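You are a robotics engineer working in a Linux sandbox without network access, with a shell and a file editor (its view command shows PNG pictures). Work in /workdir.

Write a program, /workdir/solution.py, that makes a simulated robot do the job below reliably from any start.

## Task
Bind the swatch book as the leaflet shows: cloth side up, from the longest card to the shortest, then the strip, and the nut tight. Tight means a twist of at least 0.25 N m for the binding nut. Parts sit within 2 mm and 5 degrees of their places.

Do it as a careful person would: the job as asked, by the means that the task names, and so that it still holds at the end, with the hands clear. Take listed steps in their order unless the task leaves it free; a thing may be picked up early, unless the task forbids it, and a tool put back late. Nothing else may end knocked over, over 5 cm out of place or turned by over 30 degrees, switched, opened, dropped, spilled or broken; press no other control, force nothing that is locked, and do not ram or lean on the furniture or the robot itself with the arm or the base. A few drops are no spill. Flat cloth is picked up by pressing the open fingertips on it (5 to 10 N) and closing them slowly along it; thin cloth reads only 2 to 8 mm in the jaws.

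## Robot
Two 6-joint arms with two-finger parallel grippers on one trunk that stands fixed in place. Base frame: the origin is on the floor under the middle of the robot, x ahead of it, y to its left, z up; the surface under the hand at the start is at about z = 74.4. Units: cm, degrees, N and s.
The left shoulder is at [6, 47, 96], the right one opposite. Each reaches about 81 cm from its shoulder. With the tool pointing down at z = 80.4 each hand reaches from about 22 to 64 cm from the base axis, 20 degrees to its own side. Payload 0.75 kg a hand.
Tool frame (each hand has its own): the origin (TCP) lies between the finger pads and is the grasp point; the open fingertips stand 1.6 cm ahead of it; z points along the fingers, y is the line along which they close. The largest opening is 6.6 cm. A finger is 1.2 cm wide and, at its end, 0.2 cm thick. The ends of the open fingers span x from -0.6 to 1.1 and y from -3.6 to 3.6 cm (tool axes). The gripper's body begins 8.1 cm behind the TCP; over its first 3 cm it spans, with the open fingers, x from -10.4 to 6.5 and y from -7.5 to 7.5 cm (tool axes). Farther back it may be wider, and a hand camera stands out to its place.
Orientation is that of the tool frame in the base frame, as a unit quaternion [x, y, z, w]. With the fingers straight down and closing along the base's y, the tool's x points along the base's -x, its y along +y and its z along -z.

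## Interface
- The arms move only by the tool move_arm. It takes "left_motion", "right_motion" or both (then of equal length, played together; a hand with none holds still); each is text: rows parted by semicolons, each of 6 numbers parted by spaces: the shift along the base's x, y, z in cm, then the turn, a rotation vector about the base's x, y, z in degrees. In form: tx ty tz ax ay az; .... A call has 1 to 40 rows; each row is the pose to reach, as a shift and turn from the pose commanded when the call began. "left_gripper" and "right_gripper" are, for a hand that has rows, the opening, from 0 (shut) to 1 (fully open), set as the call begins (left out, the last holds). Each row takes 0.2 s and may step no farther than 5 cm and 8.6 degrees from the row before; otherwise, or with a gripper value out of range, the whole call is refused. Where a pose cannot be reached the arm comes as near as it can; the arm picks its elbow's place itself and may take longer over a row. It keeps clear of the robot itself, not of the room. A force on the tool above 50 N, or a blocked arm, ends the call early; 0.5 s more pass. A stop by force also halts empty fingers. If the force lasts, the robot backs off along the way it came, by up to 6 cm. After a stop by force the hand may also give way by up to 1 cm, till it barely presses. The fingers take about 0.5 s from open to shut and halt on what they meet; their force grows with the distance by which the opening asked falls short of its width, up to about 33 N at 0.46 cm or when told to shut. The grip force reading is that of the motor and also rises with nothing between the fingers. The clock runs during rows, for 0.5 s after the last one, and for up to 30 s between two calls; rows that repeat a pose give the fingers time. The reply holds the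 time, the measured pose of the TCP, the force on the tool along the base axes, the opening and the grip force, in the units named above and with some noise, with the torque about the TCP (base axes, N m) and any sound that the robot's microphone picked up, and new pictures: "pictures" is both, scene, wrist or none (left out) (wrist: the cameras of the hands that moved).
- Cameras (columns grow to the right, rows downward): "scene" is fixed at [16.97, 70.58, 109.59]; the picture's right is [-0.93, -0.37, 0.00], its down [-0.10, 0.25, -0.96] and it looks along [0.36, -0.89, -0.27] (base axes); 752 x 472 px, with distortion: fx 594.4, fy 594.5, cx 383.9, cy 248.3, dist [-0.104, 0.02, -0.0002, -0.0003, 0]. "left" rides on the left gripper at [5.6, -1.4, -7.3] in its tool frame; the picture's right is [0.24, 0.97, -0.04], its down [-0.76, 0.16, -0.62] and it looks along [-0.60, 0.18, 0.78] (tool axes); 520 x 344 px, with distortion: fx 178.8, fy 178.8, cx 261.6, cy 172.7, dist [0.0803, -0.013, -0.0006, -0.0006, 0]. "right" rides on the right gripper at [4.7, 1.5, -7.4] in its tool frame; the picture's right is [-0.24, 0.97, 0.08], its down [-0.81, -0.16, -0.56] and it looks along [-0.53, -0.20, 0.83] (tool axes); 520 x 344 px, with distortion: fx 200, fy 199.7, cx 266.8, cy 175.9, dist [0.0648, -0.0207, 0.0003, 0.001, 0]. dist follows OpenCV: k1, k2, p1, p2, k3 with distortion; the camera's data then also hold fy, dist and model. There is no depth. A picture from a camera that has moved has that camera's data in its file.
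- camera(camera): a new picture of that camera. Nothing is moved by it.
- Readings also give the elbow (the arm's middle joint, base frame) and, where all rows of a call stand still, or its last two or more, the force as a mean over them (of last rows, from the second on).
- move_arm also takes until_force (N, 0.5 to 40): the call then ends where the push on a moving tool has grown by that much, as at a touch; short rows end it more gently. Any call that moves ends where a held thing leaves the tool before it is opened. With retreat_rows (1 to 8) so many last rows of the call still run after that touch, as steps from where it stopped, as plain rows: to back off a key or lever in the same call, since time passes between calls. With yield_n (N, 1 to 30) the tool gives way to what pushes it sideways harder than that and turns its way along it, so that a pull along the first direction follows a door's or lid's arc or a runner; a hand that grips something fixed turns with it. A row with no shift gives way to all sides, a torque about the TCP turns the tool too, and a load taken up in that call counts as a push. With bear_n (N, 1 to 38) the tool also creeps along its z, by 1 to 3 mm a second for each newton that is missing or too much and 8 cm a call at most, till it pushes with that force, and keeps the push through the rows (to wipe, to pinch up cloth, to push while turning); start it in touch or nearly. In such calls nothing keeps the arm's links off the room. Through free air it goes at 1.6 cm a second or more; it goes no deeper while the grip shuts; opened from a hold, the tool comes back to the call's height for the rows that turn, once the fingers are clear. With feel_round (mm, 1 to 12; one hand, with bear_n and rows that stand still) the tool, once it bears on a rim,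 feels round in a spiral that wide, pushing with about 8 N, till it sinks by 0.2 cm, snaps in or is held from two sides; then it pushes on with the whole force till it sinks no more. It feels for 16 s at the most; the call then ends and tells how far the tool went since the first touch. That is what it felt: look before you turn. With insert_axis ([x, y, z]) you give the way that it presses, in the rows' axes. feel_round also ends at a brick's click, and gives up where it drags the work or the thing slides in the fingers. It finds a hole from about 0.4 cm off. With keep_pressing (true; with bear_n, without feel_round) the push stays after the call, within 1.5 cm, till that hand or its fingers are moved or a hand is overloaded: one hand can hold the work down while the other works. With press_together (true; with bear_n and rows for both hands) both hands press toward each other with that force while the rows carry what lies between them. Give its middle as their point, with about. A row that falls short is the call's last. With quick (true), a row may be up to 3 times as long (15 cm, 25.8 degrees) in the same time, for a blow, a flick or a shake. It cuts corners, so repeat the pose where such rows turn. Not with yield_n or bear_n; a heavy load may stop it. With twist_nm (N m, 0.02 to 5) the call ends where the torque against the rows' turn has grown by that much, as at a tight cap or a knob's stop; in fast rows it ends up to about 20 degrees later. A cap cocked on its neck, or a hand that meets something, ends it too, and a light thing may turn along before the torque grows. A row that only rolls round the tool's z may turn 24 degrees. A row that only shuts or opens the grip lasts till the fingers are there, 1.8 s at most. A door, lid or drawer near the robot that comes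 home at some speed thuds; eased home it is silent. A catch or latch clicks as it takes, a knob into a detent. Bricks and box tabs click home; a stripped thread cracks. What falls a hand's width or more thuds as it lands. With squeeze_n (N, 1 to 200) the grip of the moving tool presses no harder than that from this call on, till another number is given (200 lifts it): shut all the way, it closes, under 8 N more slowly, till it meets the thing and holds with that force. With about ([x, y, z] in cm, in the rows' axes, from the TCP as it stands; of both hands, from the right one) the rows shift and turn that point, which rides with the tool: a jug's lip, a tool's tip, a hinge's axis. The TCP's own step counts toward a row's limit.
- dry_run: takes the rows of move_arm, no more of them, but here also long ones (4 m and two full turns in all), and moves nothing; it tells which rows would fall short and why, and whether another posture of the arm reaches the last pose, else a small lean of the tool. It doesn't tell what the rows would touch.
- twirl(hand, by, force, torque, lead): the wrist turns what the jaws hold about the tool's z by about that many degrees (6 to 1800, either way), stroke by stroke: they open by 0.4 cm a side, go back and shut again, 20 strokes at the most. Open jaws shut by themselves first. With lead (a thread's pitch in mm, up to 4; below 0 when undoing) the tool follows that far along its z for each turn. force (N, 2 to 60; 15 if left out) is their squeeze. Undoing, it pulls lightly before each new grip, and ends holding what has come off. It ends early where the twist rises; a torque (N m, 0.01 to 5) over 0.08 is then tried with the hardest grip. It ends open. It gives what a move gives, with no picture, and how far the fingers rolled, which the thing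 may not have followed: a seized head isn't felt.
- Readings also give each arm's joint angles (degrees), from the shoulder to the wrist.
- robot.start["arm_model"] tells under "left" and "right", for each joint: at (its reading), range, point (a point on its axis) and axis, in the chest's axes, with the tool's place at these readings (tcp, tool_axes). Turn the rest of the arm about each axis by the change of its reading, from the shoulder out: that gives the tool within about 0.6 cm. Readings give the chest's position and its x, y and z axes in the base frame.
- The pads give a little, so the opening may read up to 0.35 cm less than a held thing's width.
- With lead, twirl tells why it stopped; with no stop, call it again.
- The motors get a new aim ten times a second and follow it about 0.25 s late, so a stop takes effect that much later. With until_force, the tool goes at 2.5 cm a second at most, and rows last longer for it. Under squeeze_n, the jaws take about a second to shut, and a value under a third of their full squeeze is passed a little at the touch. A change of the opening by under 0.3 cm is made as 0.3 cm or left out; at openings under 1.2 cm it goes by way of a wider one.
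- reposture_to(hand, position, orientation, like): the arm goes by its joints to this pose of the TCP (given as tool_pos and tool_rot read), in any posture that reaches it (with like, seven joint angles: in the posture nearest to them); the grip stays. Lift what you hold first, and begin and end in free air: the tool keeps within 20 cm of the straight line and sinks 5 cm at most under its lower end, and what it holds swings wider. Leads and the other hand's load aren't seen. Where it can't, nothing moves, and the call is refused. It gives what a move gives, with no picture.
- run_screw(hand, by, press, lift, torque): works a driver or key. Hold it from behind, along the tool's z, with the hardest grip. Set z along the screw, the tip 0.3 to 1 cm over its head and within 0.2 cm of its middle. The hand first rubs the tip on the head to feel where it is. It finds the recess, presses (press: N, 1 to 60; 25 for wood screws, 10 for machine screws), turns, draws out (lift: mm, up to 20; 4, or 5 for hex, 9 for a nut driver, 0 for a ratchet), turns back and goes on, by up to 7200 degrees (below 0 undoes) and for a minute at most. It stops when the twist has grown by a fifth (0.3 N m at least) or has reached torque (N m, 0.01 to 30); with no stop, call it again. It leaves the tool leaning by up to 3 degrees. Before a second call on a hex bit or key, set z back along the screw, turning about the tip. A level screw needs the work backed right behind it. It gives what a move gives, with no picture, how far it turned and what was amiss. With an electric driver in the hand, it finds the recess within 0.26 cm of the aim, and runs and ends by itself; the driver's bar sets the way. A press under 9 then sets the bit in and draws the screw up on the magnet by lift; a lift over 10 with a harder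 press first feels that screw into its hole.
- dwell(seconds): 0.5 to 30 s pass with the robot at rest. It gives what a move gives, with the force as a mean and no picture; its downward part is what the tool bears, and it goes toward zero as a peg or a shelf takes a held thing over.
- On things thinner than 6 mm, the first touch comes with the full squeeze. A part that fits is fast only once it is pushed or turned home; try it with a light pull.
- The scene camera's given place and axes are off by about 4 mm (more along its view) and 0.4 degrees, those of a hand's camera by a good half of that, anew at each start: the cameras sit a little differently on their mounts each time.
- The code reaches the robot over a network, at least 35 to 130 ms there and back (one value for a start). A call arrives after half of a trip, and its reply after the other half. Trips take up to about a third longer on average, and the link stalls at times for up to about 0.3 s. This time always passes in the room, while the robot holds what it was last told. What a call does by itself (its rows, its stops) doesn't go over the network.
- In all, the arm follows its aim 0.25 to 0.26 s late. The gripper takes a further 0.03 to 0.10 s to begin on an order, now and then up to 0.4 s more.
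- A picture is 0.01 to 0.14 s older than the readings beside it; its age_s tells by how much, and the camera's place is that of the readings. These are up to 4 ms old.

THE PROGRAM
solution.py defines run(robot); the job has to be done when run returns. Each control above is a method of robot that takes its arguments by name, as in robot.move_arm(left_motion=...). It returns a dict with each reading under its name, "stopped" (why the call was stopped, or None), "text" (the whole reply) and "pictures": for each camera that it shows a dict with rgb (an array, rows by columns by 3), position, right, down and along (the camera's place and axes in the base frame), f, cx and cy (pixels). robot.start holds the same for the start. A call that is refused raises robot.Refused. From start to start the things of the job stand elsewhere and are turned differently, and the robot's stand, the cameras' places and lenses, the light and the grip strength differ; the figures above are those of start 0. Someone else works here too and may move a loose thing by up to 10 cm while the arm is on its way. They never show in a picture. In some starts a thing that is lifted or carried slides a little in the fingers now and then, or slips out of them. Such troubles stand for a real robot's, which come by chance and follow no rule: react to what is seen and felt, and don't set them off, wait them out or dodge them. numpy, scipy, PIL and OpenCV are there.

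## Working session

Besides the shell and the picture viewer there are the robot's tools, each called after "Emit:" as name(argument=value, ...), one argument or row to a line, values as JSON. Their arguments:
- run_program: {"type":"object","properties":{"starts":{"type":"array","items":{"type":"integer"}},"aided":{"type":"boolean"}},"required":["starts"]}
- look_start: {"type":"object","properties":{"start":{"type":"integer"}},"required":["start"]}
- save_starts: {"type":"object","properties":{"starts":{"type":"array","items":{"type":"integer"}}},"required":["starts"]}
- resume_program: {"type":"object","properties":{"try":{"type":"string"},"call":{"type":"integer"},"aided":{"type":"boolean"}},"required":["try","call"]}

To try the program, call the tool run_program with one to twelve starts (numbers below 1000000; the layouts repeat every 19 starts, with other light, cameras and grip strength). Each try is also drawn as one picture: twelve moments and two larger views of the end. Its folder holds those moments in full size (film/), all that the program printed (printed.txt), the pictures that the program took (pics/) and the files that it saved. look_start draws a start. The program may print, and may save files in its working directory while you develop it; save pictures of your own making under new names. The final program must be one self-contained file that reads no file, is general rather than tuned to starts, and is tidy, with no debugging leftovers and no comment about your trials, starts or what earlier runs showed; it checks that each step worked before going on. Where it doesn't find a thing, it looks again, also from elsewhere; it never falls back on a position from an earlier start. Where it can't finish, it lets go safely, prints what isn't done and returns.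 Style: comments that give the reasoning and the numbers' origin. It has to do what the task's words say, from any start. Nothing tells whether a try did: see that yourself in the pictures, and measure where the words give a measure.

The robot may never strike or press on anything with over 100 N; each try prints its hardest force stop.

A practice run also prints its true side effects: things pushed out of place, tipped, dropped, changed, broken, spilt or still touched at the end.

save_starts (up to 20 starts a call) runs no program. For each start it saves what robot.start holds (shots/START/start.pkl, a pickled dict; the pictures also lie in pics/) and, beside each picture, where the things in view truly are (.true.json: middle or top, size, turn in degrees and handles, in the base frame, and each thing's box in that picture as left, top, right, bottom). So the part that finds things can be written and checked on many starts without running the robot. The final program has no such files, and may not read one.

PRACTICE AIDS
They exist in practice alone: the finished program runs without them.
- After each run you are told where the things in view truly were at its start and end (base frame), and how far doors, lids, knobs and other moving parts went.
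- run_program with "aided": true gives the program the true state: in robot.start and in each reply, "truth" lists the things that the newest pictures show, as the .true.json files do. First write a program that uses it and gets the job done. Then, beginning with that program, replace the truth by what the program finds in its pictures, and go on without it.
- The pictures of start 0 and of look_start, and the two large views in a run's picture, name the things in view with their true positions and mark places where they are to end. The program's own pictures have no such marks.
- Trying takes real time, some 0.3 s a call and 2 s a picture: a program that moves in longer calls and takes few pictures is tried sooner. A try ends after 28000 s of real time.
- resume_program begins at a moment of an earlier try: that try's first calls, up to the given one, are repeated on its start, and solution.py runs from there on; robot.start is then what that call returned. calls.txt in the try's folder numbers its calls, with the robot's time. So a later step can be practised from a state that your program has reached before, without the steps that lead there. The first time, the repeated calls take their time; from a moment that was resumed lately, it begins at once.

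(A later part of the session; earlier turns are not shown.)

```bash
cd /workdir && cat src/p7.py
```

```text
ORDER = ['card %d' % (i + 1) for i in range(len(CARD_LENGTHS))] + ['strip', 'nut']
SURVEY = ((26, 36, 96, 0, 0), (40, 38, 96, 0, 0), (49, 26, 96, 0, 12), (46, 10, 95, -15, 15), (36, 0, 94, 0, 0),
          (24, 10, 94, 0, 0), (38, 14, 88, 60, 15), (36, 18, 88, -80, -15), (40, 20, 89, -160, 0))


class Job:
    def __init__(self, robot):
        self.robot = robot
        self.arms = [Arm(robot, name) for name in ('right', 'left')]
        self.arm, self.back, self.table = self.arms[0], None, None
        self.loose, self.undone = {}, ORDER + ['tightening']
        self.snug, self.frictions, self.twists = False, [], []

    # Moving about

    @staticmethod
    def parked(arm):
        return at(24, 34 * arm.side, 96) @ DOWN

    def rise(self, arm, height=8):
        gap = self.table.z + height + TIP - arm.tool[2, 3] if self.table else 0
        if gap > 1:
            arm.move(at(z=gap) @ arm.tool, step=1.5)

    def travel(self, arm, goal, height=8, **options):
        """Go over everything on the table to a pose."""
        self.rise(arm, height)
        gap = max(self.table.z + height + TIP - goal[2, 3], 0)
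        arm.swing(at(z=gap) @ goal, **options)
        if gap:
            arm.move(goal)

    def park(self, arm):
        if norm((arm.tool - self.parked(arm))[:3, 3]) > 3:
            self.rise(arm)
            arm.swing(self.parked(arm))

    def use(self, arm):
        """One arm works at a time; the other waits aside."""
        self.park(self.other(arm))
        self.arm = arm

    def other(self, arm):
        return self.arms[arm is self.arms[0]]

    # Looking

    def survey(self, shift=0.):
        views = []
        for arm in self.arms:
            self.use(arm)
            self.rise(arm)
            for x, y, z, yaw, lean in SURVEY:
                arm.move(at(x + shift, (y - shift) * arm.side, z, yaw * arm.side * DEG) @ pitch(-lean * DEG) @ DOWN,
                         opening=OPENING)
                views.append(arm.look())
        return views

    def set_up(self):
        """Calibrate the arms on the scene itself, then find the parts and the room on the table."""
        views = [View(arm, self.robot.start['pictures'][arm.name]) for arm in self.arms]
        for arm in self.arms:
            arm.reposture(self.parked(arm))
        views += self.survey()
        for arm in self.arms:
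            find_fingers(arm, [v for v in views if v.arm is arm])
        z = np.median(calibrate(self.arms, views, match_views(views, 76))[:, 2])
        for arm in self.arms:
            balance_colours(arm, [v for v in views if v.arm is arm], z - 2)
        for shift in (0, 3, -3):
            views += self.survey(shift) if shift else []
            self.back = find_back(views, z - 1.5)
            found = find_parts(views, z, self.back.scale) if self.back else {}
            if len(found) == len(ORDER):
                self.loose = {name: found[name] for name in ORDER}
                self.table = Table(views, self.back, self.others(self.back))
                for part in self.others(None):
                    spots = [[x * part.tail, y * part.half, 0] for x in (.5, .7) for y in (-.3, .3)]
                    part.colour = np.median(consensus(views, apply(part.T, spots)), 0)
                return
        raise Hopeless('not all parts were found')

    def others(self, part):
        return [other for other in [self.back, *self.loose.values()] if other is not part]

    def track(self, part, view):
        """Bring a lying part's pose up to date, unless it is hidden. One picture tells little about its height."""
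        if part is self.back:
            part.T = at(z=self.table.z + part.thick - part.T[2, 3]) @ part.T
        if view.sees(apply(part.T, part.edges(apply(inv(part.T), view.eye))[:, :3])).mean() < .12:
            print('  hidden', part.name)  #DBG
            return
        T, share = refit(part, part.T, [view], LYING)
        print('  track', part.name, six(inv(part.T) @ T)[[0, 1, 2, 5]], '%.2f' % share)  #DBG
        if share < FOUND:
            snap(part.name + ' lost', view, [part])  #DBG
            raise Lost(part)
        part.T = squared(T)

    def in_hand(self, part):
        """Measure how the part sits in the fingers. Returns the view, with what the part hides ruled out."""
        view = self.arm.look()
        spread = [.2, .1, .2, .002, .002, 1e-4] if part.kind == 'nut' else [.3, .1, .2, .02, .1, .03]
        T, share = refit(part, view.tool @ part.held, [view], spread, view.tool @ at(PAD, 0, 1))
        print('  hand', six(inv(view.tool @ part.held) @ T), '%.2f' % share, self.arm.width)  #DBG
        if share < FOUND:
            snap(part.name + ' not in hand', view, [part])  #DBG
            raise Failed('the %s is not seen in the hand' % part.name)
        part.T, part.held = T, inv(view.tool) @ T
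        view.hide(part.corners(), 4)
        return view

    def look_round(self, point):
        """Pictures of a place from four sides, as near to that as the better placed arm gets."""
        arm = min(self.arms, key=lambda a: norm(a.shoulder - point) - 6 * (a is self.arm))
        self.use(arm)
        outward = point - arm.shoulder
        centre = at(*point[:2], self.table.z + 14, np.arctan2(outward[1], outward[0]) + 40 * DEG * arm.side)
        views = []
        for x, y in ((-7, -6), (-7, 6), (0, 5), (0, -5)):
            self.travel(arm, centre @ at(x, y) @ pitch(-12 * DEG) @ DOWN, opening=OPENING)
            views.append(arm.look())
        return views

    def perches(self, part):
        """Poses of a part that has fallen onto the post: seated, or caught by the side pins with its tail down."""
        back = self.back
        gap = (POST_HEIGHT - CATCH if part.kind == 'nut' else PIN_HEIGHT) * back.scale - back.stack
        tilt = np.arctan(gap / part.tail) * (part.kind == 'card')
        seat = back.T @ at(z=back.stack + part.thick)
        return [seat] + [seat @ at(z=gap, yaw=yaw * DEG) @ pitch(tilt) for yaw in range(-60, 61, 10)]

    def search(self, part):
        """Find a part anew: first round its last place, then all over the table."""
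        views = []
        for shift in (None, 0, 3):
            views += self.look_round(part.T[:3, 3]) if shift is None else self.survey(shift)
            if part is not self.back:
                others = [other.T for other in self.loose.values() if other is not part]
                T = find_again(part, views, self.table.z + 1.5, [part.T] + self.perches(part), others)
            elif part.layers:
                T = find_book(part, views)
            else:
                found = find_back(views, self.table.z + part.thick)
                T = found.T if found else None
            print('search', part.name, shift, T is not None and six(T))  #DBG
            if T is not None:
                part.T = T
                snap(part.name + ' found', nearest_views(views, T[:3, 3])[0], [part])  #DBG
                return
        raise Hopeless('the %s is nowhere to be seen' % part.name)

    # Handling

    def floor(self, part, points):
        """The height of what lies under a part at these points."""
        bottom = part.corners()[:, 2].min()
        tops = [bottom if bottom < self.table.z + .3 else self.table.z]
        under = [(other, other.T) for other in self.others(part)]
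        under += [(layer, self.back.T @ at(z=layer.height)) for layer in self.back.layers]
        return max(tops + [T[2, 3] for other, T in under
                           if other.gap(points, T).min() < .5 and T[2, 3] < part.T[2, 3] - .2])

    def pick(self, part, G):
        arm, (width, opening) = self.arm, span(part, G)
        self.travel(arm, at(z=6) @ part.T @ G, opening=opening)
        for height in (3, 1.9 if part is self.back else 1.4):
            self.track(part, arm.look())
            arm.move(at(z=height) @ part.T @ G)
        self.track(part, arm.look())
        snap(part.name + ' hover', View(arm, arm.reply['pictures'][arm.name]), [part])  #DBG
        # Where a card lies flat on something, the fingertips stop just over that and then press on it lightly.
        goal = part.T @ G
        tips = fingertips(goal, width)
        lack = max(self.floor(part, tips) - tips[:, 2].min() - .15, 0) * (part.kind == 'card')
        goal = at(z=lack) @ goal
        arm.settle(at(z=.35) @ goal, (.2, .1, .2), 3)
        arm.move(goal, step=1, learn=False)
        print('  err', six(inv(goal) @ arm.tool)[:3], arm.reply[arm.name + '_force'], 'lack %.2f' % lack)  #DBG
        if arm.tool[2, 3] > goal[2, 3] + .45:
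            part.snags += list(fingertips(goal, opening))
            raise Failed('the fingers did not get down beside the ' + part.name)
        arm.grip(0, 6, squeeze_n=20)
        if not width - .4 < arm.width < width + .3:
            part.snags += list(fingertips(goal, opening)[:1])
            raise Failed('the fingers missed the ' + part.name)
        part.held = inv(arm.tool) @ part.T

    def lift(self, part):
        self.arm.move(at(z=5) @ self.arm.tool, step=1.5)
        view = self.in_hand(part)
        snap(part.name + ' lifted', view, [part])  #DBG

    def let_go(self, part):
        self.arm.grip(self.arm.width + .9)
        part.held = None
        self.arm.move(at(z=5) @ self.arm.tool, step=1.5)

    def lay(self, part, T):
        """Put a held part down on the table. Unseen in the hand, it is taken to sit as it last did."""
        arm = self.arm
        self.travel(arm, at(z=5) @ T @ inv(part.held), 12 if part is self.back else 8)
        with suppress(Failed):
            self.in_hand(part)
        goal = T @ inv(part.held)
        goal = at(z=max(self.table.z - fingertips(goal, arm.width)[:, 2].min(), 0)) @ goal
        arm.move(at(z=1.5) @ goal)
        arm.move(at(z=.05) @ goal, step=.5, learn=False)
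        part.T = at(*(arm.tool @ part.held)[:2, 3], T[2, 3], yaw_of(arm.tool @ part.held))
        self.let_go(part)

    def over_post(self, part, seat, z, x=0.):
        """The tool's pose that has the held part's underside z over the tip of the post."""
        return self.back.T @ at(x, 0, z) @ seat @ inv(part.held)

    def above(self, part, seat):
        return (inv(self.back.T @ seat) @ self.arm.tool @ part.held)[2, 3]

    def sight(self, part):
        """Measure the held part and the book in one picture, so that the camera's errors cancel."""
        self.track(self.back, self.in_hand(part))

    def thread(self, part, seat):
        """Peck at the post till the middle hole takes it. The soft arm bears a miss with under 10 N."""
        arm = self.arm
        self.travel(arm, self.over_post(part, seat, 2.5, -4))
        self.sight(part)
        x, shifts = 0, cycle((0, .17, -.17))
        for _ in range(8):
            arm.move(self.over_post(part, seat, .9, -2))
            self.sight(part)
            arm.move(self.over_post(part, seat, .7, x))
            arm.settle(self.over_post(part, seat, .3, x), (.07, .07, .2), 4)
            for depth in (-.5, -.9):
                arm.move(self.over_post(part, seat, depth, x), step=.25, learn=False)
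                print('  peck', (inv(self.back.T @ seat) @ arm.tool @ part.held)[:3, 3], arm.reply[arm.name + '_force'])  #DBG
                if not -.5 < self.above(part, seat) < -.1:
                    break
            self.sight(part)
            snap(part.name + ' pecked', View(arm, arm.reply['pictures'][arm.name]), [part, self.back]); compare(self, part)  #DBG
            if self.nut_holds(part) if part.kind == 'nut' else self.on_post(part) and self.above(part, seat) < -.45:
                return
            # A miss that looks like a hit is the camera's error. It looks along the book, so try before and beyond.
            if norm(apply(inv(self.back.T), part.T[:3, 3])[:2] - (x, 0)) < .14:
                x = next(shifts)
            arm.move(at(z=.9 - self.above(part, seat)) @ arm.tool, learn=False)
        raise Failed('the %s did not go onto the post' % part.name)

    def nut_holds(self, nut):
        """Pull lightly: a nut that has caught the thread takes the book's head along."""
        arm, back, low = self.arm, self.back, self.arm.tool
        arm.move(at(z=1.2) @ low, step=.3, learn=False)
        view, rise = arm.look(), arm.tool[2, 3] - low[2, 3]
        view.hide(nut.corners(view.tool @ nut.held), 4)
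        lifted = at(*(arm.tool - low)[:3, 3]) @ back.T @ pitch(rise / back.tail)
        T, share = max((refit(back, T, [view], [.2, .2, .2, .004, .02, .02]) for T in (back.T, lifted)), key=lambda f: f[1])
        print('  pull %.2f' % rise, six(inv(back.T) @ T), '%.2f' % share); compare(self, nut)  #DBG
        if T[2, 3] - back.T[2, 3] < rise / 2:
            return False
        arm.move(at(z=-rise) @ arm.tool, step=.3, learn=False)
        return True

    def lower(self, part, seat):
        """Slide a part down the post and over the side pins, till the fingertips nearly meet the stack."""
        arm = self.arm
        overhang = max(part.thick, -fingertips(inv(part.held), arm.width)[:, 2].min())
        end = self.back.stack + overhang + .2 - seat[2, 3]
        start = self.above(part, seat)
        for z in np.linspace(start, end, int(max(start - end, 0) / .9) + 2)[1:]:
            for _ in range(4):
                arm.move(self.over_post(part, seat, z), step=.4, learn=False)
                print('  down %.2f %.2f' % (z, self.above(part, seat) - z))  #DBG
                if self.above(part, seat) < z + .4:
                    break
                # It has come down on the side pins: ease off and line it up again.
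                arm.move(self.over_post(part, seat, min(self.above(part, seat) + .3, -.5)), learn=False)
                self.sight(part)

    def on_post(self, part):
        return part is not self.back and norm((part.T - self.back.T)[:2, 3]) < .6

    def seated(self, part):
        """Whether a part is on the post and lies square on the layer under it. The nut is still to be run down."""
        off = inv(self.back.T @ at(z=self.back.stack + part.thick)) @ part.T
        # The strip fits either way round, and being narrow its tilt is measured only to some degrees.
        turn, tilt = (wrap(2 * yaw_of(off)) / 2, tilt_of(off) / 2) if part.kind == 'strip' else (yaw_of(off), tilt_of(off))
        print('  seat', six(off))  #DBG
        return self.on_post(part) and (part.kind == 'nut' or off[2, 3] < .4 and max(tilt, abs(turn)) < 5 * DEG)

    def inspect(self, part):
        """Measure the book and a part just put on it. Two pictures 5 cm apart give the heights."""
        arm, back = self.arm, self.back
        if part.kind == 'nut':
            self.travel(arm, at(z=5) @ self.round_nut(arm, part, 0) @ at(-3), opening=OPENING)
        views = [arm.look()]
        arm.move(at(-2, 4.5 * arm.side, 1) @ arm.tool)
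        views.append(arm.look())
        tilt = .01 if part.kind == 'nut' else .1
        T, share = refit(part, part.T, views, [.3, .3, .3, tilt, tilt, tilt])
        print('  inspect %.2f' % share)  #DBG
        if share < FOUND:
            raise Lost(part)
        part.T = T
        for view in views:
            view.hide(part.corners(), 3)
        T, share = refit(back, back.T, views, [.3, .3, .1, .004, .004, .05])
        snap(part.name + ' seat', views[0], [part, back])  #DBG
        if share < FOUND:
            raise Lost(back)
        back.T = level(T)
        compare(self, part)  #DBG

    def get_clear(self, part):
        """Free the hand: what it holds is left on the post if it is over the tip, and else put on the table."""
        arm, back = self.arm, self.back
        arm.grip(None)
        if part.held is not None:
            part.T = arm.tool @ part.held
            threaded = self.on_post(part) and self.above(part, seats(part, back)[0]) < -.2
            if threaded or arm.width < .15:
                part.held = None
        if part.held is None:
            arm.grip(max(arm.width + .9, 2))
        self.rise(arm, 10)
        for each in self.arms:
            each.reposture(each.reading)
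        if part.held is not None:
            self.put_down(part)

    def put_down(self, part):
        others = self.others(part)
        places = self.table.places(part, others)
        tools = places @ inv(part.held)
        costs = (self.arm.strain(tools) + self.table.crowding(tools, others)
                 + tightness(self.table.clearance(part, places, others)) + norm(places[:, :3, 3] - part.T[:3, 3]) / 30)
        self.lay(part, places[costs.argmin()])

    def take(self, part, place=None):
        """Plan a part's way to the post or to a place, and pick it up for the first leg of that way.

        Returns where on the table that leg ends, if it does, and else the number of the seat to make for.
        """
        others = self.others(part)
        routes = Routes(part, others, self.arms, self.table)
        ending = ending_costs(routes, self.back) if place is None else routes.effort(place[None], [])
        cost, arm, G, via, goal = routes.best(ending, others)
        print(part.name, 'leg %.1f' % cost, arm.name, six(G @ FLIP), via is not None and six(via), 'call', len(self.robot.log))  #DBG
        if cost > HOPELESS:
            raise Failed('the %s is out of reach' % part.name)
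        self.use(arm)
        self.pick(part, G)
        return via, goal

    def shift_book(self, place):
        """One leg of the back's way to its work place. Tells whether it is there."""
        via, _ = self.take(self.back, place)
        self.lift(self.back)
        self.lay(self.back, place if via is None else via)
        return via is None

    def add(self, part):
        """One leg of a part's way onto the book. Tells whether it is seated."""
        if self.on_post(part) and self.seated(part):
            return True
        via, goal = self.take(part)
        if self.on_post(part):
            seat = min(seats(part, self.back), key=lambda T: norm(rotvec(inv(self.back.T @ T) @ part.T)))
        else:
            self.lift(part)
            if via is not None:
                self.lay(part, via)
                return False
            seat = seats(part, self.back)[goal]
            self.thread(part, seat)
        if part.kind == 'nut':
            part.T = self.arm.tool @ part.held
        else:
            self.lower(part, seat)
            part.T = self.back.T @ at(0, 0, self.back.stack + part.thick, yaw_of(seat))
        self.let_go(part)
        self.inspect(part)
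        return self.seated(part)

    def persist(self, part, step):
        """Repeat a step till it tells that it is through. After a mishap, find again whatever may have moved."""
        doubtful = []
        for _ in range(12):
            try:
                if doubtful:
                    self.get_clear(part)
                while doubtful:
                    self.search(doubtful[-1])
                    doubtful.pop()
                if step(part):
                    return
            except (Failed, self.robot.Refused) as error:
                print('Trying again:', error)
                tell(self.robot, 'swatch', 'binding'); print('call', len(self.robot.log))  #DBG
                doubtful = list(dict.fromkeys([part, *doubtful, getattr(error, 'part', part)]))
        self.get_clear(part)
        raise Hopeless('the %s could not be dealt with' % part.name)

    # The nut

    def hold_book(self, helper):
        """Press the shut fingertips on the book's tail so that it can't turn with the nut."""
        options, costs = holds(self.back, self.back.T[None], helper, self.other(helper), self.table)
        H = options[costs.argmin()]
        print('hold %.1f' % costs.min(), six(H @ FLIP))  #DBG
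        self.use(helper)
        self.travel(helper, at(z=4) @ self.back.T @ H, opening=0)
        self.track(self.back, helper.look())
        helper.settle(at(z=1) @ self.back.T @ H, (.2, .2, .2))
        for z in (-.4, -.7, -1, -1.3):
            goal = at(z=z) @ self.back.T @ H
            helper.move(goal, step=.3, learn=False)
            print('  press', z, helper.tool[:3, 3] - goal[:3, 3], helper.reply[helper.name + '_force'])  #DBG
            if .55 < helper.tool[2, 3] - goal[2, 3] < 1.3:
                return
        raise Failed('the holding hand did not meet the book')

    def stroke_starts(self, arm, nut):
        """The rolls at which long and short strokes begin. Both keep the motor block away from the holding hand."""
        step = 15 * DEG
        rolls, long, short = np.arange(-11, 12) * step, round(LONG / step), round(SHORT / step)
        q = arm.joints_for(self.back.T @ at(z=nut.height) @ grasp(nut))
        tools = np.array([arm.true_pose(np.r_[q[:5], roll]) for roll in rolls])
        apart = norm(apply(tools, HAND)[:, :, None] - apply(self.other(arm).tool, HAND)).min((1, 2))
        merit = apart - self.table.crowding(tools, [])
        i = np.argmax([merit[i:i + long + 1].min() for i in range(len(rolls) - long)])
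        # A tight nut rolls out between pads that slip, unless that way lies along the book, where it is held.
        across = np.abs(tools[:, :3, 1] @ self.back.T[:3, 0])
        j = np.argmax([min(*merit[min(i, j):max(i + long, j + short) + 1], 6) - 5 * across[j + short // 2]
                       for j in range(len(rolls) - short)])
        print('  rolls', rolls[[i, j]] / DEG, merit.round(), '%.2f' % across[j + 1])  #DBG
        return rolls[i], rolls[j]

    def round_nut(self, arm, nut, roll):
        """The tool's pose with the fingers round the nut and the wrist at this roll."""
        T = self.back.T @ at(z=nut.height)
        return T @ grasp(nut, turn=arm.joints_for(T @ grasp(nut))[5] - roll)

    def grip_nut(self, arm, nut, roll):
        helper = self.other(arm)
        arm.roll(roll - arm.q[5])
        view = arm.look()
        view.hide(np.r_[apply(helper.tool, HAND), fingertips(helper.tool, 0)], 3)
        self.track(self.back, view)
        # Strokes about one fixed axis centre a loose nut by themselves; a hand that followed it would walk the book
        # away. A snug nut is taken anew each time, with the middle of the pads.
        goal = self.round_nut(arm, nut, roll) @ at(-PAD / 2 * self.snug)
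        nut.T = self.back.T @ at(z=nut.height); print('  off', apply(inv(goal), arm.tool[:3, 3]), six(self.back.T)[[0, 1, 5]]); (self.snug or not self.frictions) and snap('stroke', view, [self.back])  #DBG
        if np.any(np.abs(apply(inv(goal), arm.tool[:3, 3])) > (.15 if self.snug else .45, .45, .25)):
            arm.settle(goal, (.12, .12, .12), 4)
            arm.relax()
            print('  settled', apply(inv(goal), arm.tool[:3, 3])); compare(self, nut)  #DBG
        arm.grip(0, 2, squeeze_n=200)
        if abs(arm.width - span(nut, FLIP)[0]) > .45:
            raise Failed('the fingers missed the nut')

    def spin(self, arm, nut):
        """A long stroke. Near the strip it goes by quarters. Returns the twist beyond the wrist's own friction."""
        steps = 1 if nut.height > self.back.stack + .4 else 4
        for _ in range(steps):
            self.frictions.append(arm.roll(LONG / steps))
            nut.height = max(nut.height - PITCH * LONG / steps / (2 * np.pi), self.back.stack)
            twist = self.frictions[-1] - np.median(self.frictions)
            if twist > SNUG:
                break
        print('  spin', np.array(self.frictions[-steps:]) - np.median(self.frictions), '%.2f' % np.median(self.frictions), arm.width)  #DBG
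        return twist

    def wrench(self, arm):
        """A short stroke. Slipping pads catch and let go by turns, so its twist is that of its two best readings."""
        twists = [0]
        for _ in range(6):
            twists.append(arm.roll(SHORT / 6) - np.median(self.frictions))
            twist = np.mean(sorted(twists)[-2:])
            if twist >= FIRM:
                break
        print('  twists', np.array(twists[1:]), arm.width, nut_angle(self.robot))  #DBG
        self.twists.append(twist)
        return twist

    def run_down(self, arm, nut):
        """Turn the nut clockwise, stroke by stroke, till it is tight."""
        (long, short), opening = self.stroke_starts(arm, nut), span(nut, FLIP)[1]
        arm.roll(long - arm.q[5])
        self.travel(arm, at(z=2.5) @ self.round_nut(arm, nut, long), opening=opening)
        while len(self.frictions) < 100 and len(self.twists) < 16:
            self.grip_nut(arm, nut, short if self.snug else long)
            self.snug = (self.wrench(arm) if self.snug else self.spin(arm, nut)) > SNUG
            arm.grip(opening, 1 + self.snug)
            if sum(twist >= FIRM for twist in self.twists) >= 2:
                return
            if sum(twist >= SNUG for twist in self.twists) >= 6:
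                break
        # The pads slip before the nut is firm. Brisk strokes get a little more out of its flats.
        for _ in range(4):
            self.grip_nut(arm, nut, short)
            arm.roll(SHORT)
            print('  twists brisk', arm.width, nut_angle(self.robot))  #DBG
            arm.grip(opening, 2)
        if sum(twist >= TIGHT for twist in self.twists) < 2:
            raise Hopeless('the nut does not get tight')

    def tighten(self, back):
        """Screw the nut down while the other hand holds the book. Tells whether it is seen to sit on the strip."""
        nut = back.layers[-1]
        arm = min(self.arms, key=lambda a: screwing_cost(back, back.T[None], a, self.other(a), self.table)[0])
        try:
            self.hold_book(self.other(arm))
            self.run_down(arm, nut)
        finally:
            arm.grip(span(nut, FLIP)[1])
            self.park(arm)
            self.use(arm)
        nut.T = back.T @ at(z=nut.height)
        self.inspect(nut)
        print('  nut over strip %.2f' % (nut.T[2, 3] - back.T[2, 3] - back.stack))  #DBG
        return self.on_post(nut) and nut.T[2, 3] < back.T[2, 3] + back.stack + .4

    def run(self):
        self.set_up()
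        back = self.back
        place = work_place(back, self.others(back), self.arms, self.table)
        if not np.allclose(place, back.T):
            self.persist(back, lambda _: self.shift_book(place))
        for name in ORDER:
            part = self.loose[name]
            part.height = part.thick + ((POST_HEIGHT - CATCH) * back.scale if name == 'nut' else back.stack)
            self.persist(part, self.add)
            back.layers.append(self.loose.pop(name))
            self.undone.remove(name)
        self.persist(back, self.tighten)


PITCH = .1
LONG, SHORT = 120 * DEG, 30 * DEG
SNUG, TIGHT, FIRM = .12, .25, .38
CATCH = .45


def run(robot):
    job = Job(robot)
    try:
        job.run()
        print('The swatch book is bound.')
    except (Hopeless, Failed, robot.Refused) as error:
        print('Stopped, because %s. Not done: %s.' % (error, ', '.join(job.undone)))
    for arm in (job.arm, job.other(job.arm)):
        with suppress(Failed, robot.Refused):
            job.park(arm)
```

```bash
cd /workdir && cat src/p1.py src/p2.py src/p3.py
```

```text
import copy
from contextlib import suppress
from itertools import cycle

import cv2
import numpy as np
from scipy.optimize import least_squares
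from scipy.spatial.transform import Rotation

DEG = np.pi / 180


class Failed(Exception):
    """A step that could not be done."""


class Hopeless(Exception):
    """A reason to give up."""


class Lost(Failed):
    def __init__(self, part):
        super().__init__('the %s is not where it was' % part.name)
        self.part = part


def pose(shift=(0, 0, 0), turn=(0, 0, 0)):
    """4 x 4 transform from a shift and a rotation vector."""
    T = np.eye(4)
    T[:3, :3] = cv2.Rodrigues(np.array(turn, float))[0]
    T[:3, 3] = shift
    return T


def at(x=0., y=0., z=0., yaw=0.):
    return pose((x, y, z), (0, 0, yaw))


def pitch(angle):
    return pose(turn=(0, angle, 0))


def inv(T):
    return np.linalg.inv(T)


def apply(T, points):
    """Transform points. A stack of transforms gives a stack of point sets."""
    shift = T[..., None, :3, 3] if T.ndim > 2 else T[:3, 3]
    return np.asarray(points, float) @ T[..., :3, :3].swapaxes(-1, -2) + shift


def rotvec(T):
    return Rotation.from_matrix(T[:3, :3]).as_rotvec()


def yaw_of(T):
    return np.arctan2(-T[0, 1], T[1, 1])


def tilt_of(T):
    return np.arccos(np.clip(T[..., 2, 2], -1, 1))


def level(T):
    return at(*T[:3, 3], yaw_of(T))


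def squared(T):
    """A lying part's tilt is measured to about 3 degrees: less than 4 is taken as none."""
    return level(T) if tilt_of(T) < 4 * DEG else T


def wrap(angle):
    return (angle + np.pi) % (2 * np.pi) - np.pi


def norm(v):
    return np.linalg.norm(v, axis=-1)


def unit(v):
    return v / (norm(v)[..., None] + 1e-9)


class Arm:
    """One arm: its kinematics, the errors of its readings, and moves that allow for its soft joints."""

    # A joint starts to move only when its aim leads it by about this much (friction).
    FRICTION = np.array([.3, .72, .42, .1, .1, .32]) * DEG

    def __init__(self, robot, name):
        self.robot, self.name = robot, name
        self.side = 1 if name == 'left' else -1
        model = robot.start['arm_model'][name]
        points = np.array(model['point'])
        self.shoulder = np.round(points[1] + robot.start['chest position'], 1)
        self.upper, self.fore = norm(points[3] - points[1]), norm(points[5] - points[3])
        self.hand = norm(model['tcp'] - points[5])
        # The upper arm is cranked: it leans by a fixed angle more than the shoulder reads.
        elbow, outward = points[3] - points[1], unit((points[5] - points[1])[:2])
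        self.crank = np.arctan2(elbow[:2] @ outward, elbow[2]) - model['at'][1] * DEG
        self.limits = np.delete(model['range'], 2, axis=0) * DEG
        # Errors found by calibration: joint zeros (6), camera in the tool (3), foot of the arm (3).
        self.errors = np.zeros(12)
        self.friction, self.drift = self.FRICTION.copy(), np.zeros(6)
        self.aim, self.balance = None, np.ones(3, np.float32)
        self.read(robot.start)
        picture = robot.start['pictures'][name]
        axes = np.array([picture['right'], picture['down'], picture['along']]).T
        self.mount = inv(self.reading) @ pose(picture['position'], rotvec(axes))

    def forward(self, q):
        return (at(*self.shoulder, q[0]) @ pitch(q[1] + self.crank) @ at(z=self.upper)
                @ pitch(q[2] - self.crank) @ at(z=self.fore, yaw=q[3])
                @ pitch(q[4]) @ at(z=self.hand, yaw=q[5]))

    def wrist(self, T):
        return T[..., :3, 3] - self.hand * T[..., :3, 2] - self.shoulder

    def inverse(self, T, least_bend=0.):
        w = self.wrist(T).reshape(-1, 3)
        bend = np.arccos(np.clip((norm(w) ** 2 - self.upper ** 2 - self.fore ** 2) / (2 * self.upper * self.fore),
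                                 -1, np.cos(least_bend)))
        waist = np.arctan2(w[:, 1], w[:, 0])
        rise = (np.arctan2(norm(w[:, :2]), w[:, 2])
                - np.arctan2(self.fore * np.sin(bend), self.upper + self.fore * np.cos(bend)))
        M = Rotation.from_euler('ZY', np.c_[waist, rise + bend]).inv().as_matrix() @ T.reshape(-1, 4, 4)[:, :3, :3]
        q = np.c_[waist, rise - self.crank, bend + self.crank, np.arctan2(M[:, 1, 2], M[:, 0, 2]),
                  tilt_of(M), np.arctan2(M[:, 2, 1], -M[:, 2, 0])]
        return q.reshape(*T.shape[:-2], 6)

    def true_pose(self, q):
        return at(*self.errors[9:]) @ self.forward(q + self.errors[:6])

    def joints_for(self, T):
        q = self.inverse(at(*-self.errors[9:]) @ T, self.least_bend) - self.errors[:6]
        q[..., 5] = wrap(q[..., 5])
        return q

    @property
    def least_bend(self):
        """Fully stretched, the arm can't be steered along its length."""
        return 14 * DEG + max(self.errors[2], 0)

    @property
    def tool(self):
        return self.true_pose(self.q)

    def strain(self, T):
        """A cost of true poses: 0 with room to spare, about 3 at the end of the reach or of a joint, steep beyond."""
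        reach = (self.upper + self.fore) * np.cos(self.least_bend / 2)
        spare = reach - norm(self.wrist(T) - self.errors[9:])
        q = self.joints_for(T)
        play = np.minimum(q - self.limits[:, 0], self.limits[:, 1] - q) / DEG / [3, 1.2, 3, 3, 3, 4]
        spare = np.minimum(spare, play.min(-1) - 1)
        return np.maximum(3 - spare, 0) ** 2 / 3 + 50 * np.maximum(-spare, 0)

    def read(self, reply):
        self.reply = reply
        self.reading = pose(reply[self.name + '_tool_pos'],
                            Rotation.from_quat(reply[self.name + '_tool_rot']).as_rotvec())
        self.q = self.inverse(self.reading)
        self.width = reply[self.name + '_gripper_width']

    def sag(self, q):
        """The lead that shoulder and elbow need to carry the arm's weight: it grows with the lever."""
        lever = self.upper * np.sin(q[1] + self.crank) + self.fore * np.sin(q[1] + q[2])
        return np.array([0, -1.35 * lever / 55, -.5, 0, 0, 0]) * DEG + self.drift

    def reposture(self, T):
        """Go by the joints to a pose as read. After it the arm's aim is known exactly."""
        self.read(self.robot.reposture_to(hand=self.name, position=T[:3, 3].tolist(),
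                                          orientation=Rotation.from_matrix(T[:3, :3]).as_quat().tolist()))
        self.aim = T

    def send(self, aims, opening=None, **options):
        rows = [np.r_[T[:3, 3] - self.aim[:3, 3], rotvec(T @ inv(self.aim)) / DEG] for T in aims]
        options[self.name + '_motion'] = '; '.join(' '.join('%.4f' % v for v in row) for row in rows)
        if opening is not None:
            options[self.name + '_gripper'] = float(np.clip(opening / OPENING, 0, 1))
        self.read(self.robot.move_arm(**options))
        self.aim = aims[-1]
        if self.reply['stopped']:
            self.aim = self.forward(self.q + self.sag(self.q))
            raise Failed(self.reply['stopped'])

    def move(self, goal, step=3., learn=True, **options):
        """Move the joints evenly to a true pose, each led by its friction and its load."""
        end = np.clip(self.joints_for(goal), self.limits[:, 0] + DEG, self.limits[:, 1] - DEG)
        start, way = self.q, end - self.q
        sense = np.clip(way / (.08 * DEG), -1, 1)
        lead = sense * self.friction
        marks = [self.forward(start + way * s) for s in np.linspace(0, 1, 9)]
        count = max(max(norm(b[:3, 3] - a[:3, 3]) / step, norm(rotvec(b @ inv(a))) / (8 * DEG))
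                    for a, b in zip(marks, marks[1:])) * 8
        shares = np.linspace(0, 1, int(count) + 2)
        if count > 1:
            shares = np.r_[shares[:-1], 1 - .3 * shares[1], 1]
        aims = [self.forward(q + lead + self.sag(q)) for q in start + shares[:, None] * way]
        slack = aims[0][:3, 3] - self.aim[:3, 3]
        aims[:0] = [at(*slack * s) @ self.aim for s in np.linspace(0, 1, int(norm(slack) / 4) + 2)[1:-1]]
        for i in range(0, len(aims), 20):
            self.send(aims[i:i + 20], **options)
        if learn:
            miss = np.clip(end - self.q, -.5 * DEG, .5 * DEG)
            self.drift += .15 * miss
            self.friction = np.clip(self.friction + .05 * miss * sense, .6 * self.FRICTION, 1.5 * self.FRICTION)

    def settle(self, goal, within, tries=5):
        """Each move ends a millimetre or so off, by chance: repeat it till the readings are near enough."""
        for _ in range(tries):
            self.move(goal, step=1)
            if np.all(np.abs(apply(inv(goal), self.tool[:3, 3])) < within):
                break

    def relax(self):
        """Take back the lead, so that friction holds every joint against the aim's noise."""
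        self.send([self.forward(self.q + self.sag(self.q))])

    def swing(self, goal, **options):
        """A long move. It goes by stages, so that the hand turns about the vertical and its load stays level."""
        start, way, tool = self.q, self.joints_for(goal) - self.q, self.tool
        turn = way[0] - way[5]
        turn += wrap(yaw_of(goal @ inv(tool)) - turn)
        lean = rotvec(inv(at(yaw=turn) @ tool) @ goal)
        for s in np.linspace(0, 1, int(np.abs(way).max() / (50 * DEG)) + 2)[1:-1]:
            T = at(yaw=s * turn) @ tool @ pose(turn=s * lean)
            self.move(at(*self.wrist(self.true_pose(start + s * way)) - self.wrist(T)) @ T, **options)
        self.move(goal, **options)

    def roll(self, angle):
        """Turn the hand about its own axis. Returns the torque about that axis."""
        self.send([self.aim @ at(yaw=a) for a in np.linspace(0, angle, int(abs(angle) / (23 * DEG)) + 2)[1:]])
        return abs(self.reply[self.name + '_wrist_torque'] @ self.reading[:3, 2])

    def grip(self, opening, rows=3, **options):
        self.send([self.aim] * rows, opening, **options)

    def look(self):
        self.send([self.aim], pictures='wrist')
        return View(self, self.reply['pictures'][self.name])


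OPENING = 6.6
DOWN = pitch(np.pi)


# Corners of one finger with its knuckle, from its inner face outward (tool axes).
FINGER = np.array([[.6, 0, 1.6], [.6, .3, 1.6], [-.6, 0, 1.6], [-.6, .3, 1.6], [1.1, 2.2, -2.2], [1.3, 3.6, -3],
                   [1.3, 4.2, -4.3], [1.3, 3.5, -5.5], [-1.3, 4.2, -4.3], [-1.3, 3.5, -5.5], [1.3, 0, -6],
                   [-1.6, 0, -6], [-1.6, 0, -7.5], [1, 0, -7.5], [0, 3, -7.5]])


class View:
    """A hand camera's picture, placed by the arm's calibration as it stands."""

    def __init__(self, arm, picture):
        self.arm, self.q, self.rgb = arm, arm.q, picture['rgb']
        self.focal = np.array([picture['f'], picture['fy']])
        self.centre = np.array([picture['cx'], picture['cy']])
        self.dist = np.array(picture['dist'], float)
        self.smooth = cv2.GaussianBlur(self.rgb.astype(np.float32), (0, 0), .7) * arm.balance
        self.free = np.pad(np.ones(np.subtract(self.rgb.shape[:2], 6), np.uint8), 3)
        self.place()
        for side in (-1, 1):
            self.hide(apply(self.tool, (FINGER + [0, arm.width / 2, 0]) * [1, side, 1]), 5)

    def placed(self):
        tool = self.arm.true_pose(self.q)
        return tool, tool @ at(*self.arm.errors[6:9]) @ self.arm.mount

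    def place(self):
        self.tool, self.camera = self.placed()
        self.eye = self.camera[:3, 3]

    def hide(self, corners, margin):
        """Rule out what lies behind a convex body."""
        points = np.concatenate([s * corners[:, None] + (1 - s) * corners for s in (0, .2, .35, .5)]).reshape(-1, 3)
        ahead = (points - self.eye) @ self.camera[:3, 2] > .3
        if ahead.any():
            hull = cv2.convexHull(self.project(points[ahead]).round().astype(np.int32))
            cv2.fillConvexPoly(self.free, hull, 0)
            cv2.polylines(self.free, [hull], True, 0, 2 * margin)

    def project(self, points):
        local = (points - self.eye) @ self.camera[:3, :3]
        x = local[..., :2] / np.maximum(local[..., 2:], .05)
        r2 = np.minimum((x * x).sum(-1, keepdims=True), 3.)
        k = self.dist
        skew = 2 * k[2:4] * x[..., :1] * x[..., 1:] + k[3:1:-1] * (r2 + 2 * x * x)
        return (x * (1 + k[0] * r2 + k[1] * r2 ** 2) + np.clip(skew, -.05, .05)) * self.focal + self.centre

    def sees(self, points):
        pixel = np.clip(self.project(points), 0, np.subtract(self.free.shape[::-1], 1)).round().astype(int)
        return (self.free[pixel[..., 1], pixel[..., 0]] > 0) & (unit(points - self.eye) @ self.camera[:3, 2] > .53)

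    def rays(self, pixels):
        """Directions of pixels in the camera's own axes."""
        K = np.array([[self.focal[0], 0, self.centre[0]], [0, self.focal[1], self.centre[1]], [0, 0, 1]])
        x = cv2.undistortPointsIter(np.array(pixels, float).reshape(-1, 1, 2), K, self.dist, None, None, (3, 30, 1e-6))
        return unit(np.c_[x[:, 0], np.ones(len(x))])

    def colours(self, points):
        pixels = self.project(points).astype(np.float32)
        found = cv2.remap(self.smooth, pixels.reshape(len(pixels), -1, 2), None, cv2.INTER_LINEAR,
                          borderMode=cv2.BORDER_REPLICATE)
        return found.reshape(points.shape)

    def from_above(self, z, slant=2.2):
        """The picture drawn onto the level z: colours, where they are valid, and their places."""
        span = (self.eye[2] - z) * np.sqrt(slant ** 2 - 1)
        low = np.maximum(np.floor(self.eye[:2] - span), MAP_LOW)
        high = np.minimum(np.ceil(self.eye[:2] + span), MAP_HIGH)
        points = grid(low, high, z, MAP_RES)
        valid = self.sees(points) & (norm(points[..., :2] - self.eye[:2]) < span)
        return self.colours(points), valid, points


MAP_LOW, MAP_HIGH, MAP_RES = np.array([8, -65]), np.array([88, 65]), 8


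def grid(low, high, z, res):
    x, y = np.meshgrid(np.arange(low[0], high[0], 1 / res), np.arange(low[1], high[1], 1 / res), indexing='ij')
    return np.dstack([x, y, np.full_like(x, z)])


def match_views(views, z):
    """Features seen twice, as rows (view, view, ray, ray). Drawn from above, all views look alike."""
    sift, features, rows = cv2.SIFT_create(contrastThreshold=.015), [], []
    for index, view in enumerate(views):
        image, valid, points = view.from_above(z, 2.6)
        keys, marks = sift.detectAndCompute(cv2.cvtColor(image, cv2.COLOR_RGB2GRAY).astype(np.uint8),
                                            cv2.erode(valid.astype(np.uint8), np.ones((7, 7))))
        if len(keys) > 1:
            places = points[0, 0] + np.array([(k.pt[1], k.pt[0], 0) for k in keys]) / MAP_RES
            features.append((index, places, view.rays(view.project(places)), marks,
                             np.array([k.angle * DEG for k in keys]), np.array([k.size for k in keys])))
    for n, (i, places, rays, marks, angles, sizes) in enumerate(features):
        for j, places2, rays2, marks2, angles2, _ in features[:n]:
            gap = np.sqrt(np.abs((marks ** 2).sum(1)[:, None] + (marks2 ** 2).sum(1) - 2 * marks @ marks2.T))
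            gap[(norm(places[:, None] - places2) > 8) | (np.abs(wrap(angles[:, None] - angles2)) > 30 * DEG)] = 999
            best, ranked = gap.argmin(1), np.sort(gap, 1)
            clear = (ranked[:, 0] < 220) & (ranked[:, 0] < .75 * ranked[:, 1]) & (sizes < 16)
            rows += [(i, j, *rays[k], *rays2[best[k]]) for k in np.nonzero(clear)[0]]
    return np.array(rows)


def calibrate(arms, views, matches):
    """Find the arms' errors that make the rays of matched features meet. Returns the points where they do."""
    i, j = matches[:, :2].T.astype(int)
    readings = np.array([v.arm.forward(v.q)[:3, 3] for v in views])
    spread, first = np.tile(ERROR_SPREAD, len(arms)), np.concatenate([arm.errors for arm in arms])

    def rays(errors):
        for arm, values in zip(arms, errors.reshape(len(arms), -1)):
            arm.errors = values.copy()
        for view in views:
            view.place()
        T = np.array([v.camera for v in views])
        return (np.einsum('nij,nj->ni', T[i, :3, :3], matches[:, 2:5]), T[i, :3, 3],
                np.einsum('nij,nj->ni', T[j, :3, :3], matches[:, 5:8]), T[j, :3, 3] - T[i, :3, 3])

    def misses(x, soft):
        a, _, b, base = rays(first + x * spread)
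        pixels = 190 * (np.cross(a, b) * base).sum(1) / np.sqrt(norm(np.cross(a, base)) ** 2
                                                                 + norm(np.cross(b, base)) ** 2 + .1)
        # On the whole the tool is where it is read, within some millimetres.
        off = np.array([v.tool[:3, 3] for v in views]) - readings
        return np.r_[np.sign(pixels) * np.sqrt(np.log1p((pixels / soft) ** 2)), x, off.ravel() / 1.]

    x = np.zeros(len(spread))
    for soft in (8, 2, .7):
        x = least_squares(misses, x, args=(soft,), max_nfev=12).x
    a, eye, b, base = rays(first + x * spread)
    across = np.cross(a, b)
    meet = (norm(across) > .15) & (np.abs((unit(across) * base).sum(1)) < .25)
    depth = (np.cross(base, b) * across).sum(1) / (norm(across) ** 2 + 1e-9)
    return (eye + a * depth[:, None])[meet]


ERROR_SPREAD = np.r_[np.array([1, 1, 1, 3, 2, 3]) * DEG, .03, .03, .03, .3, .3, .3]
```

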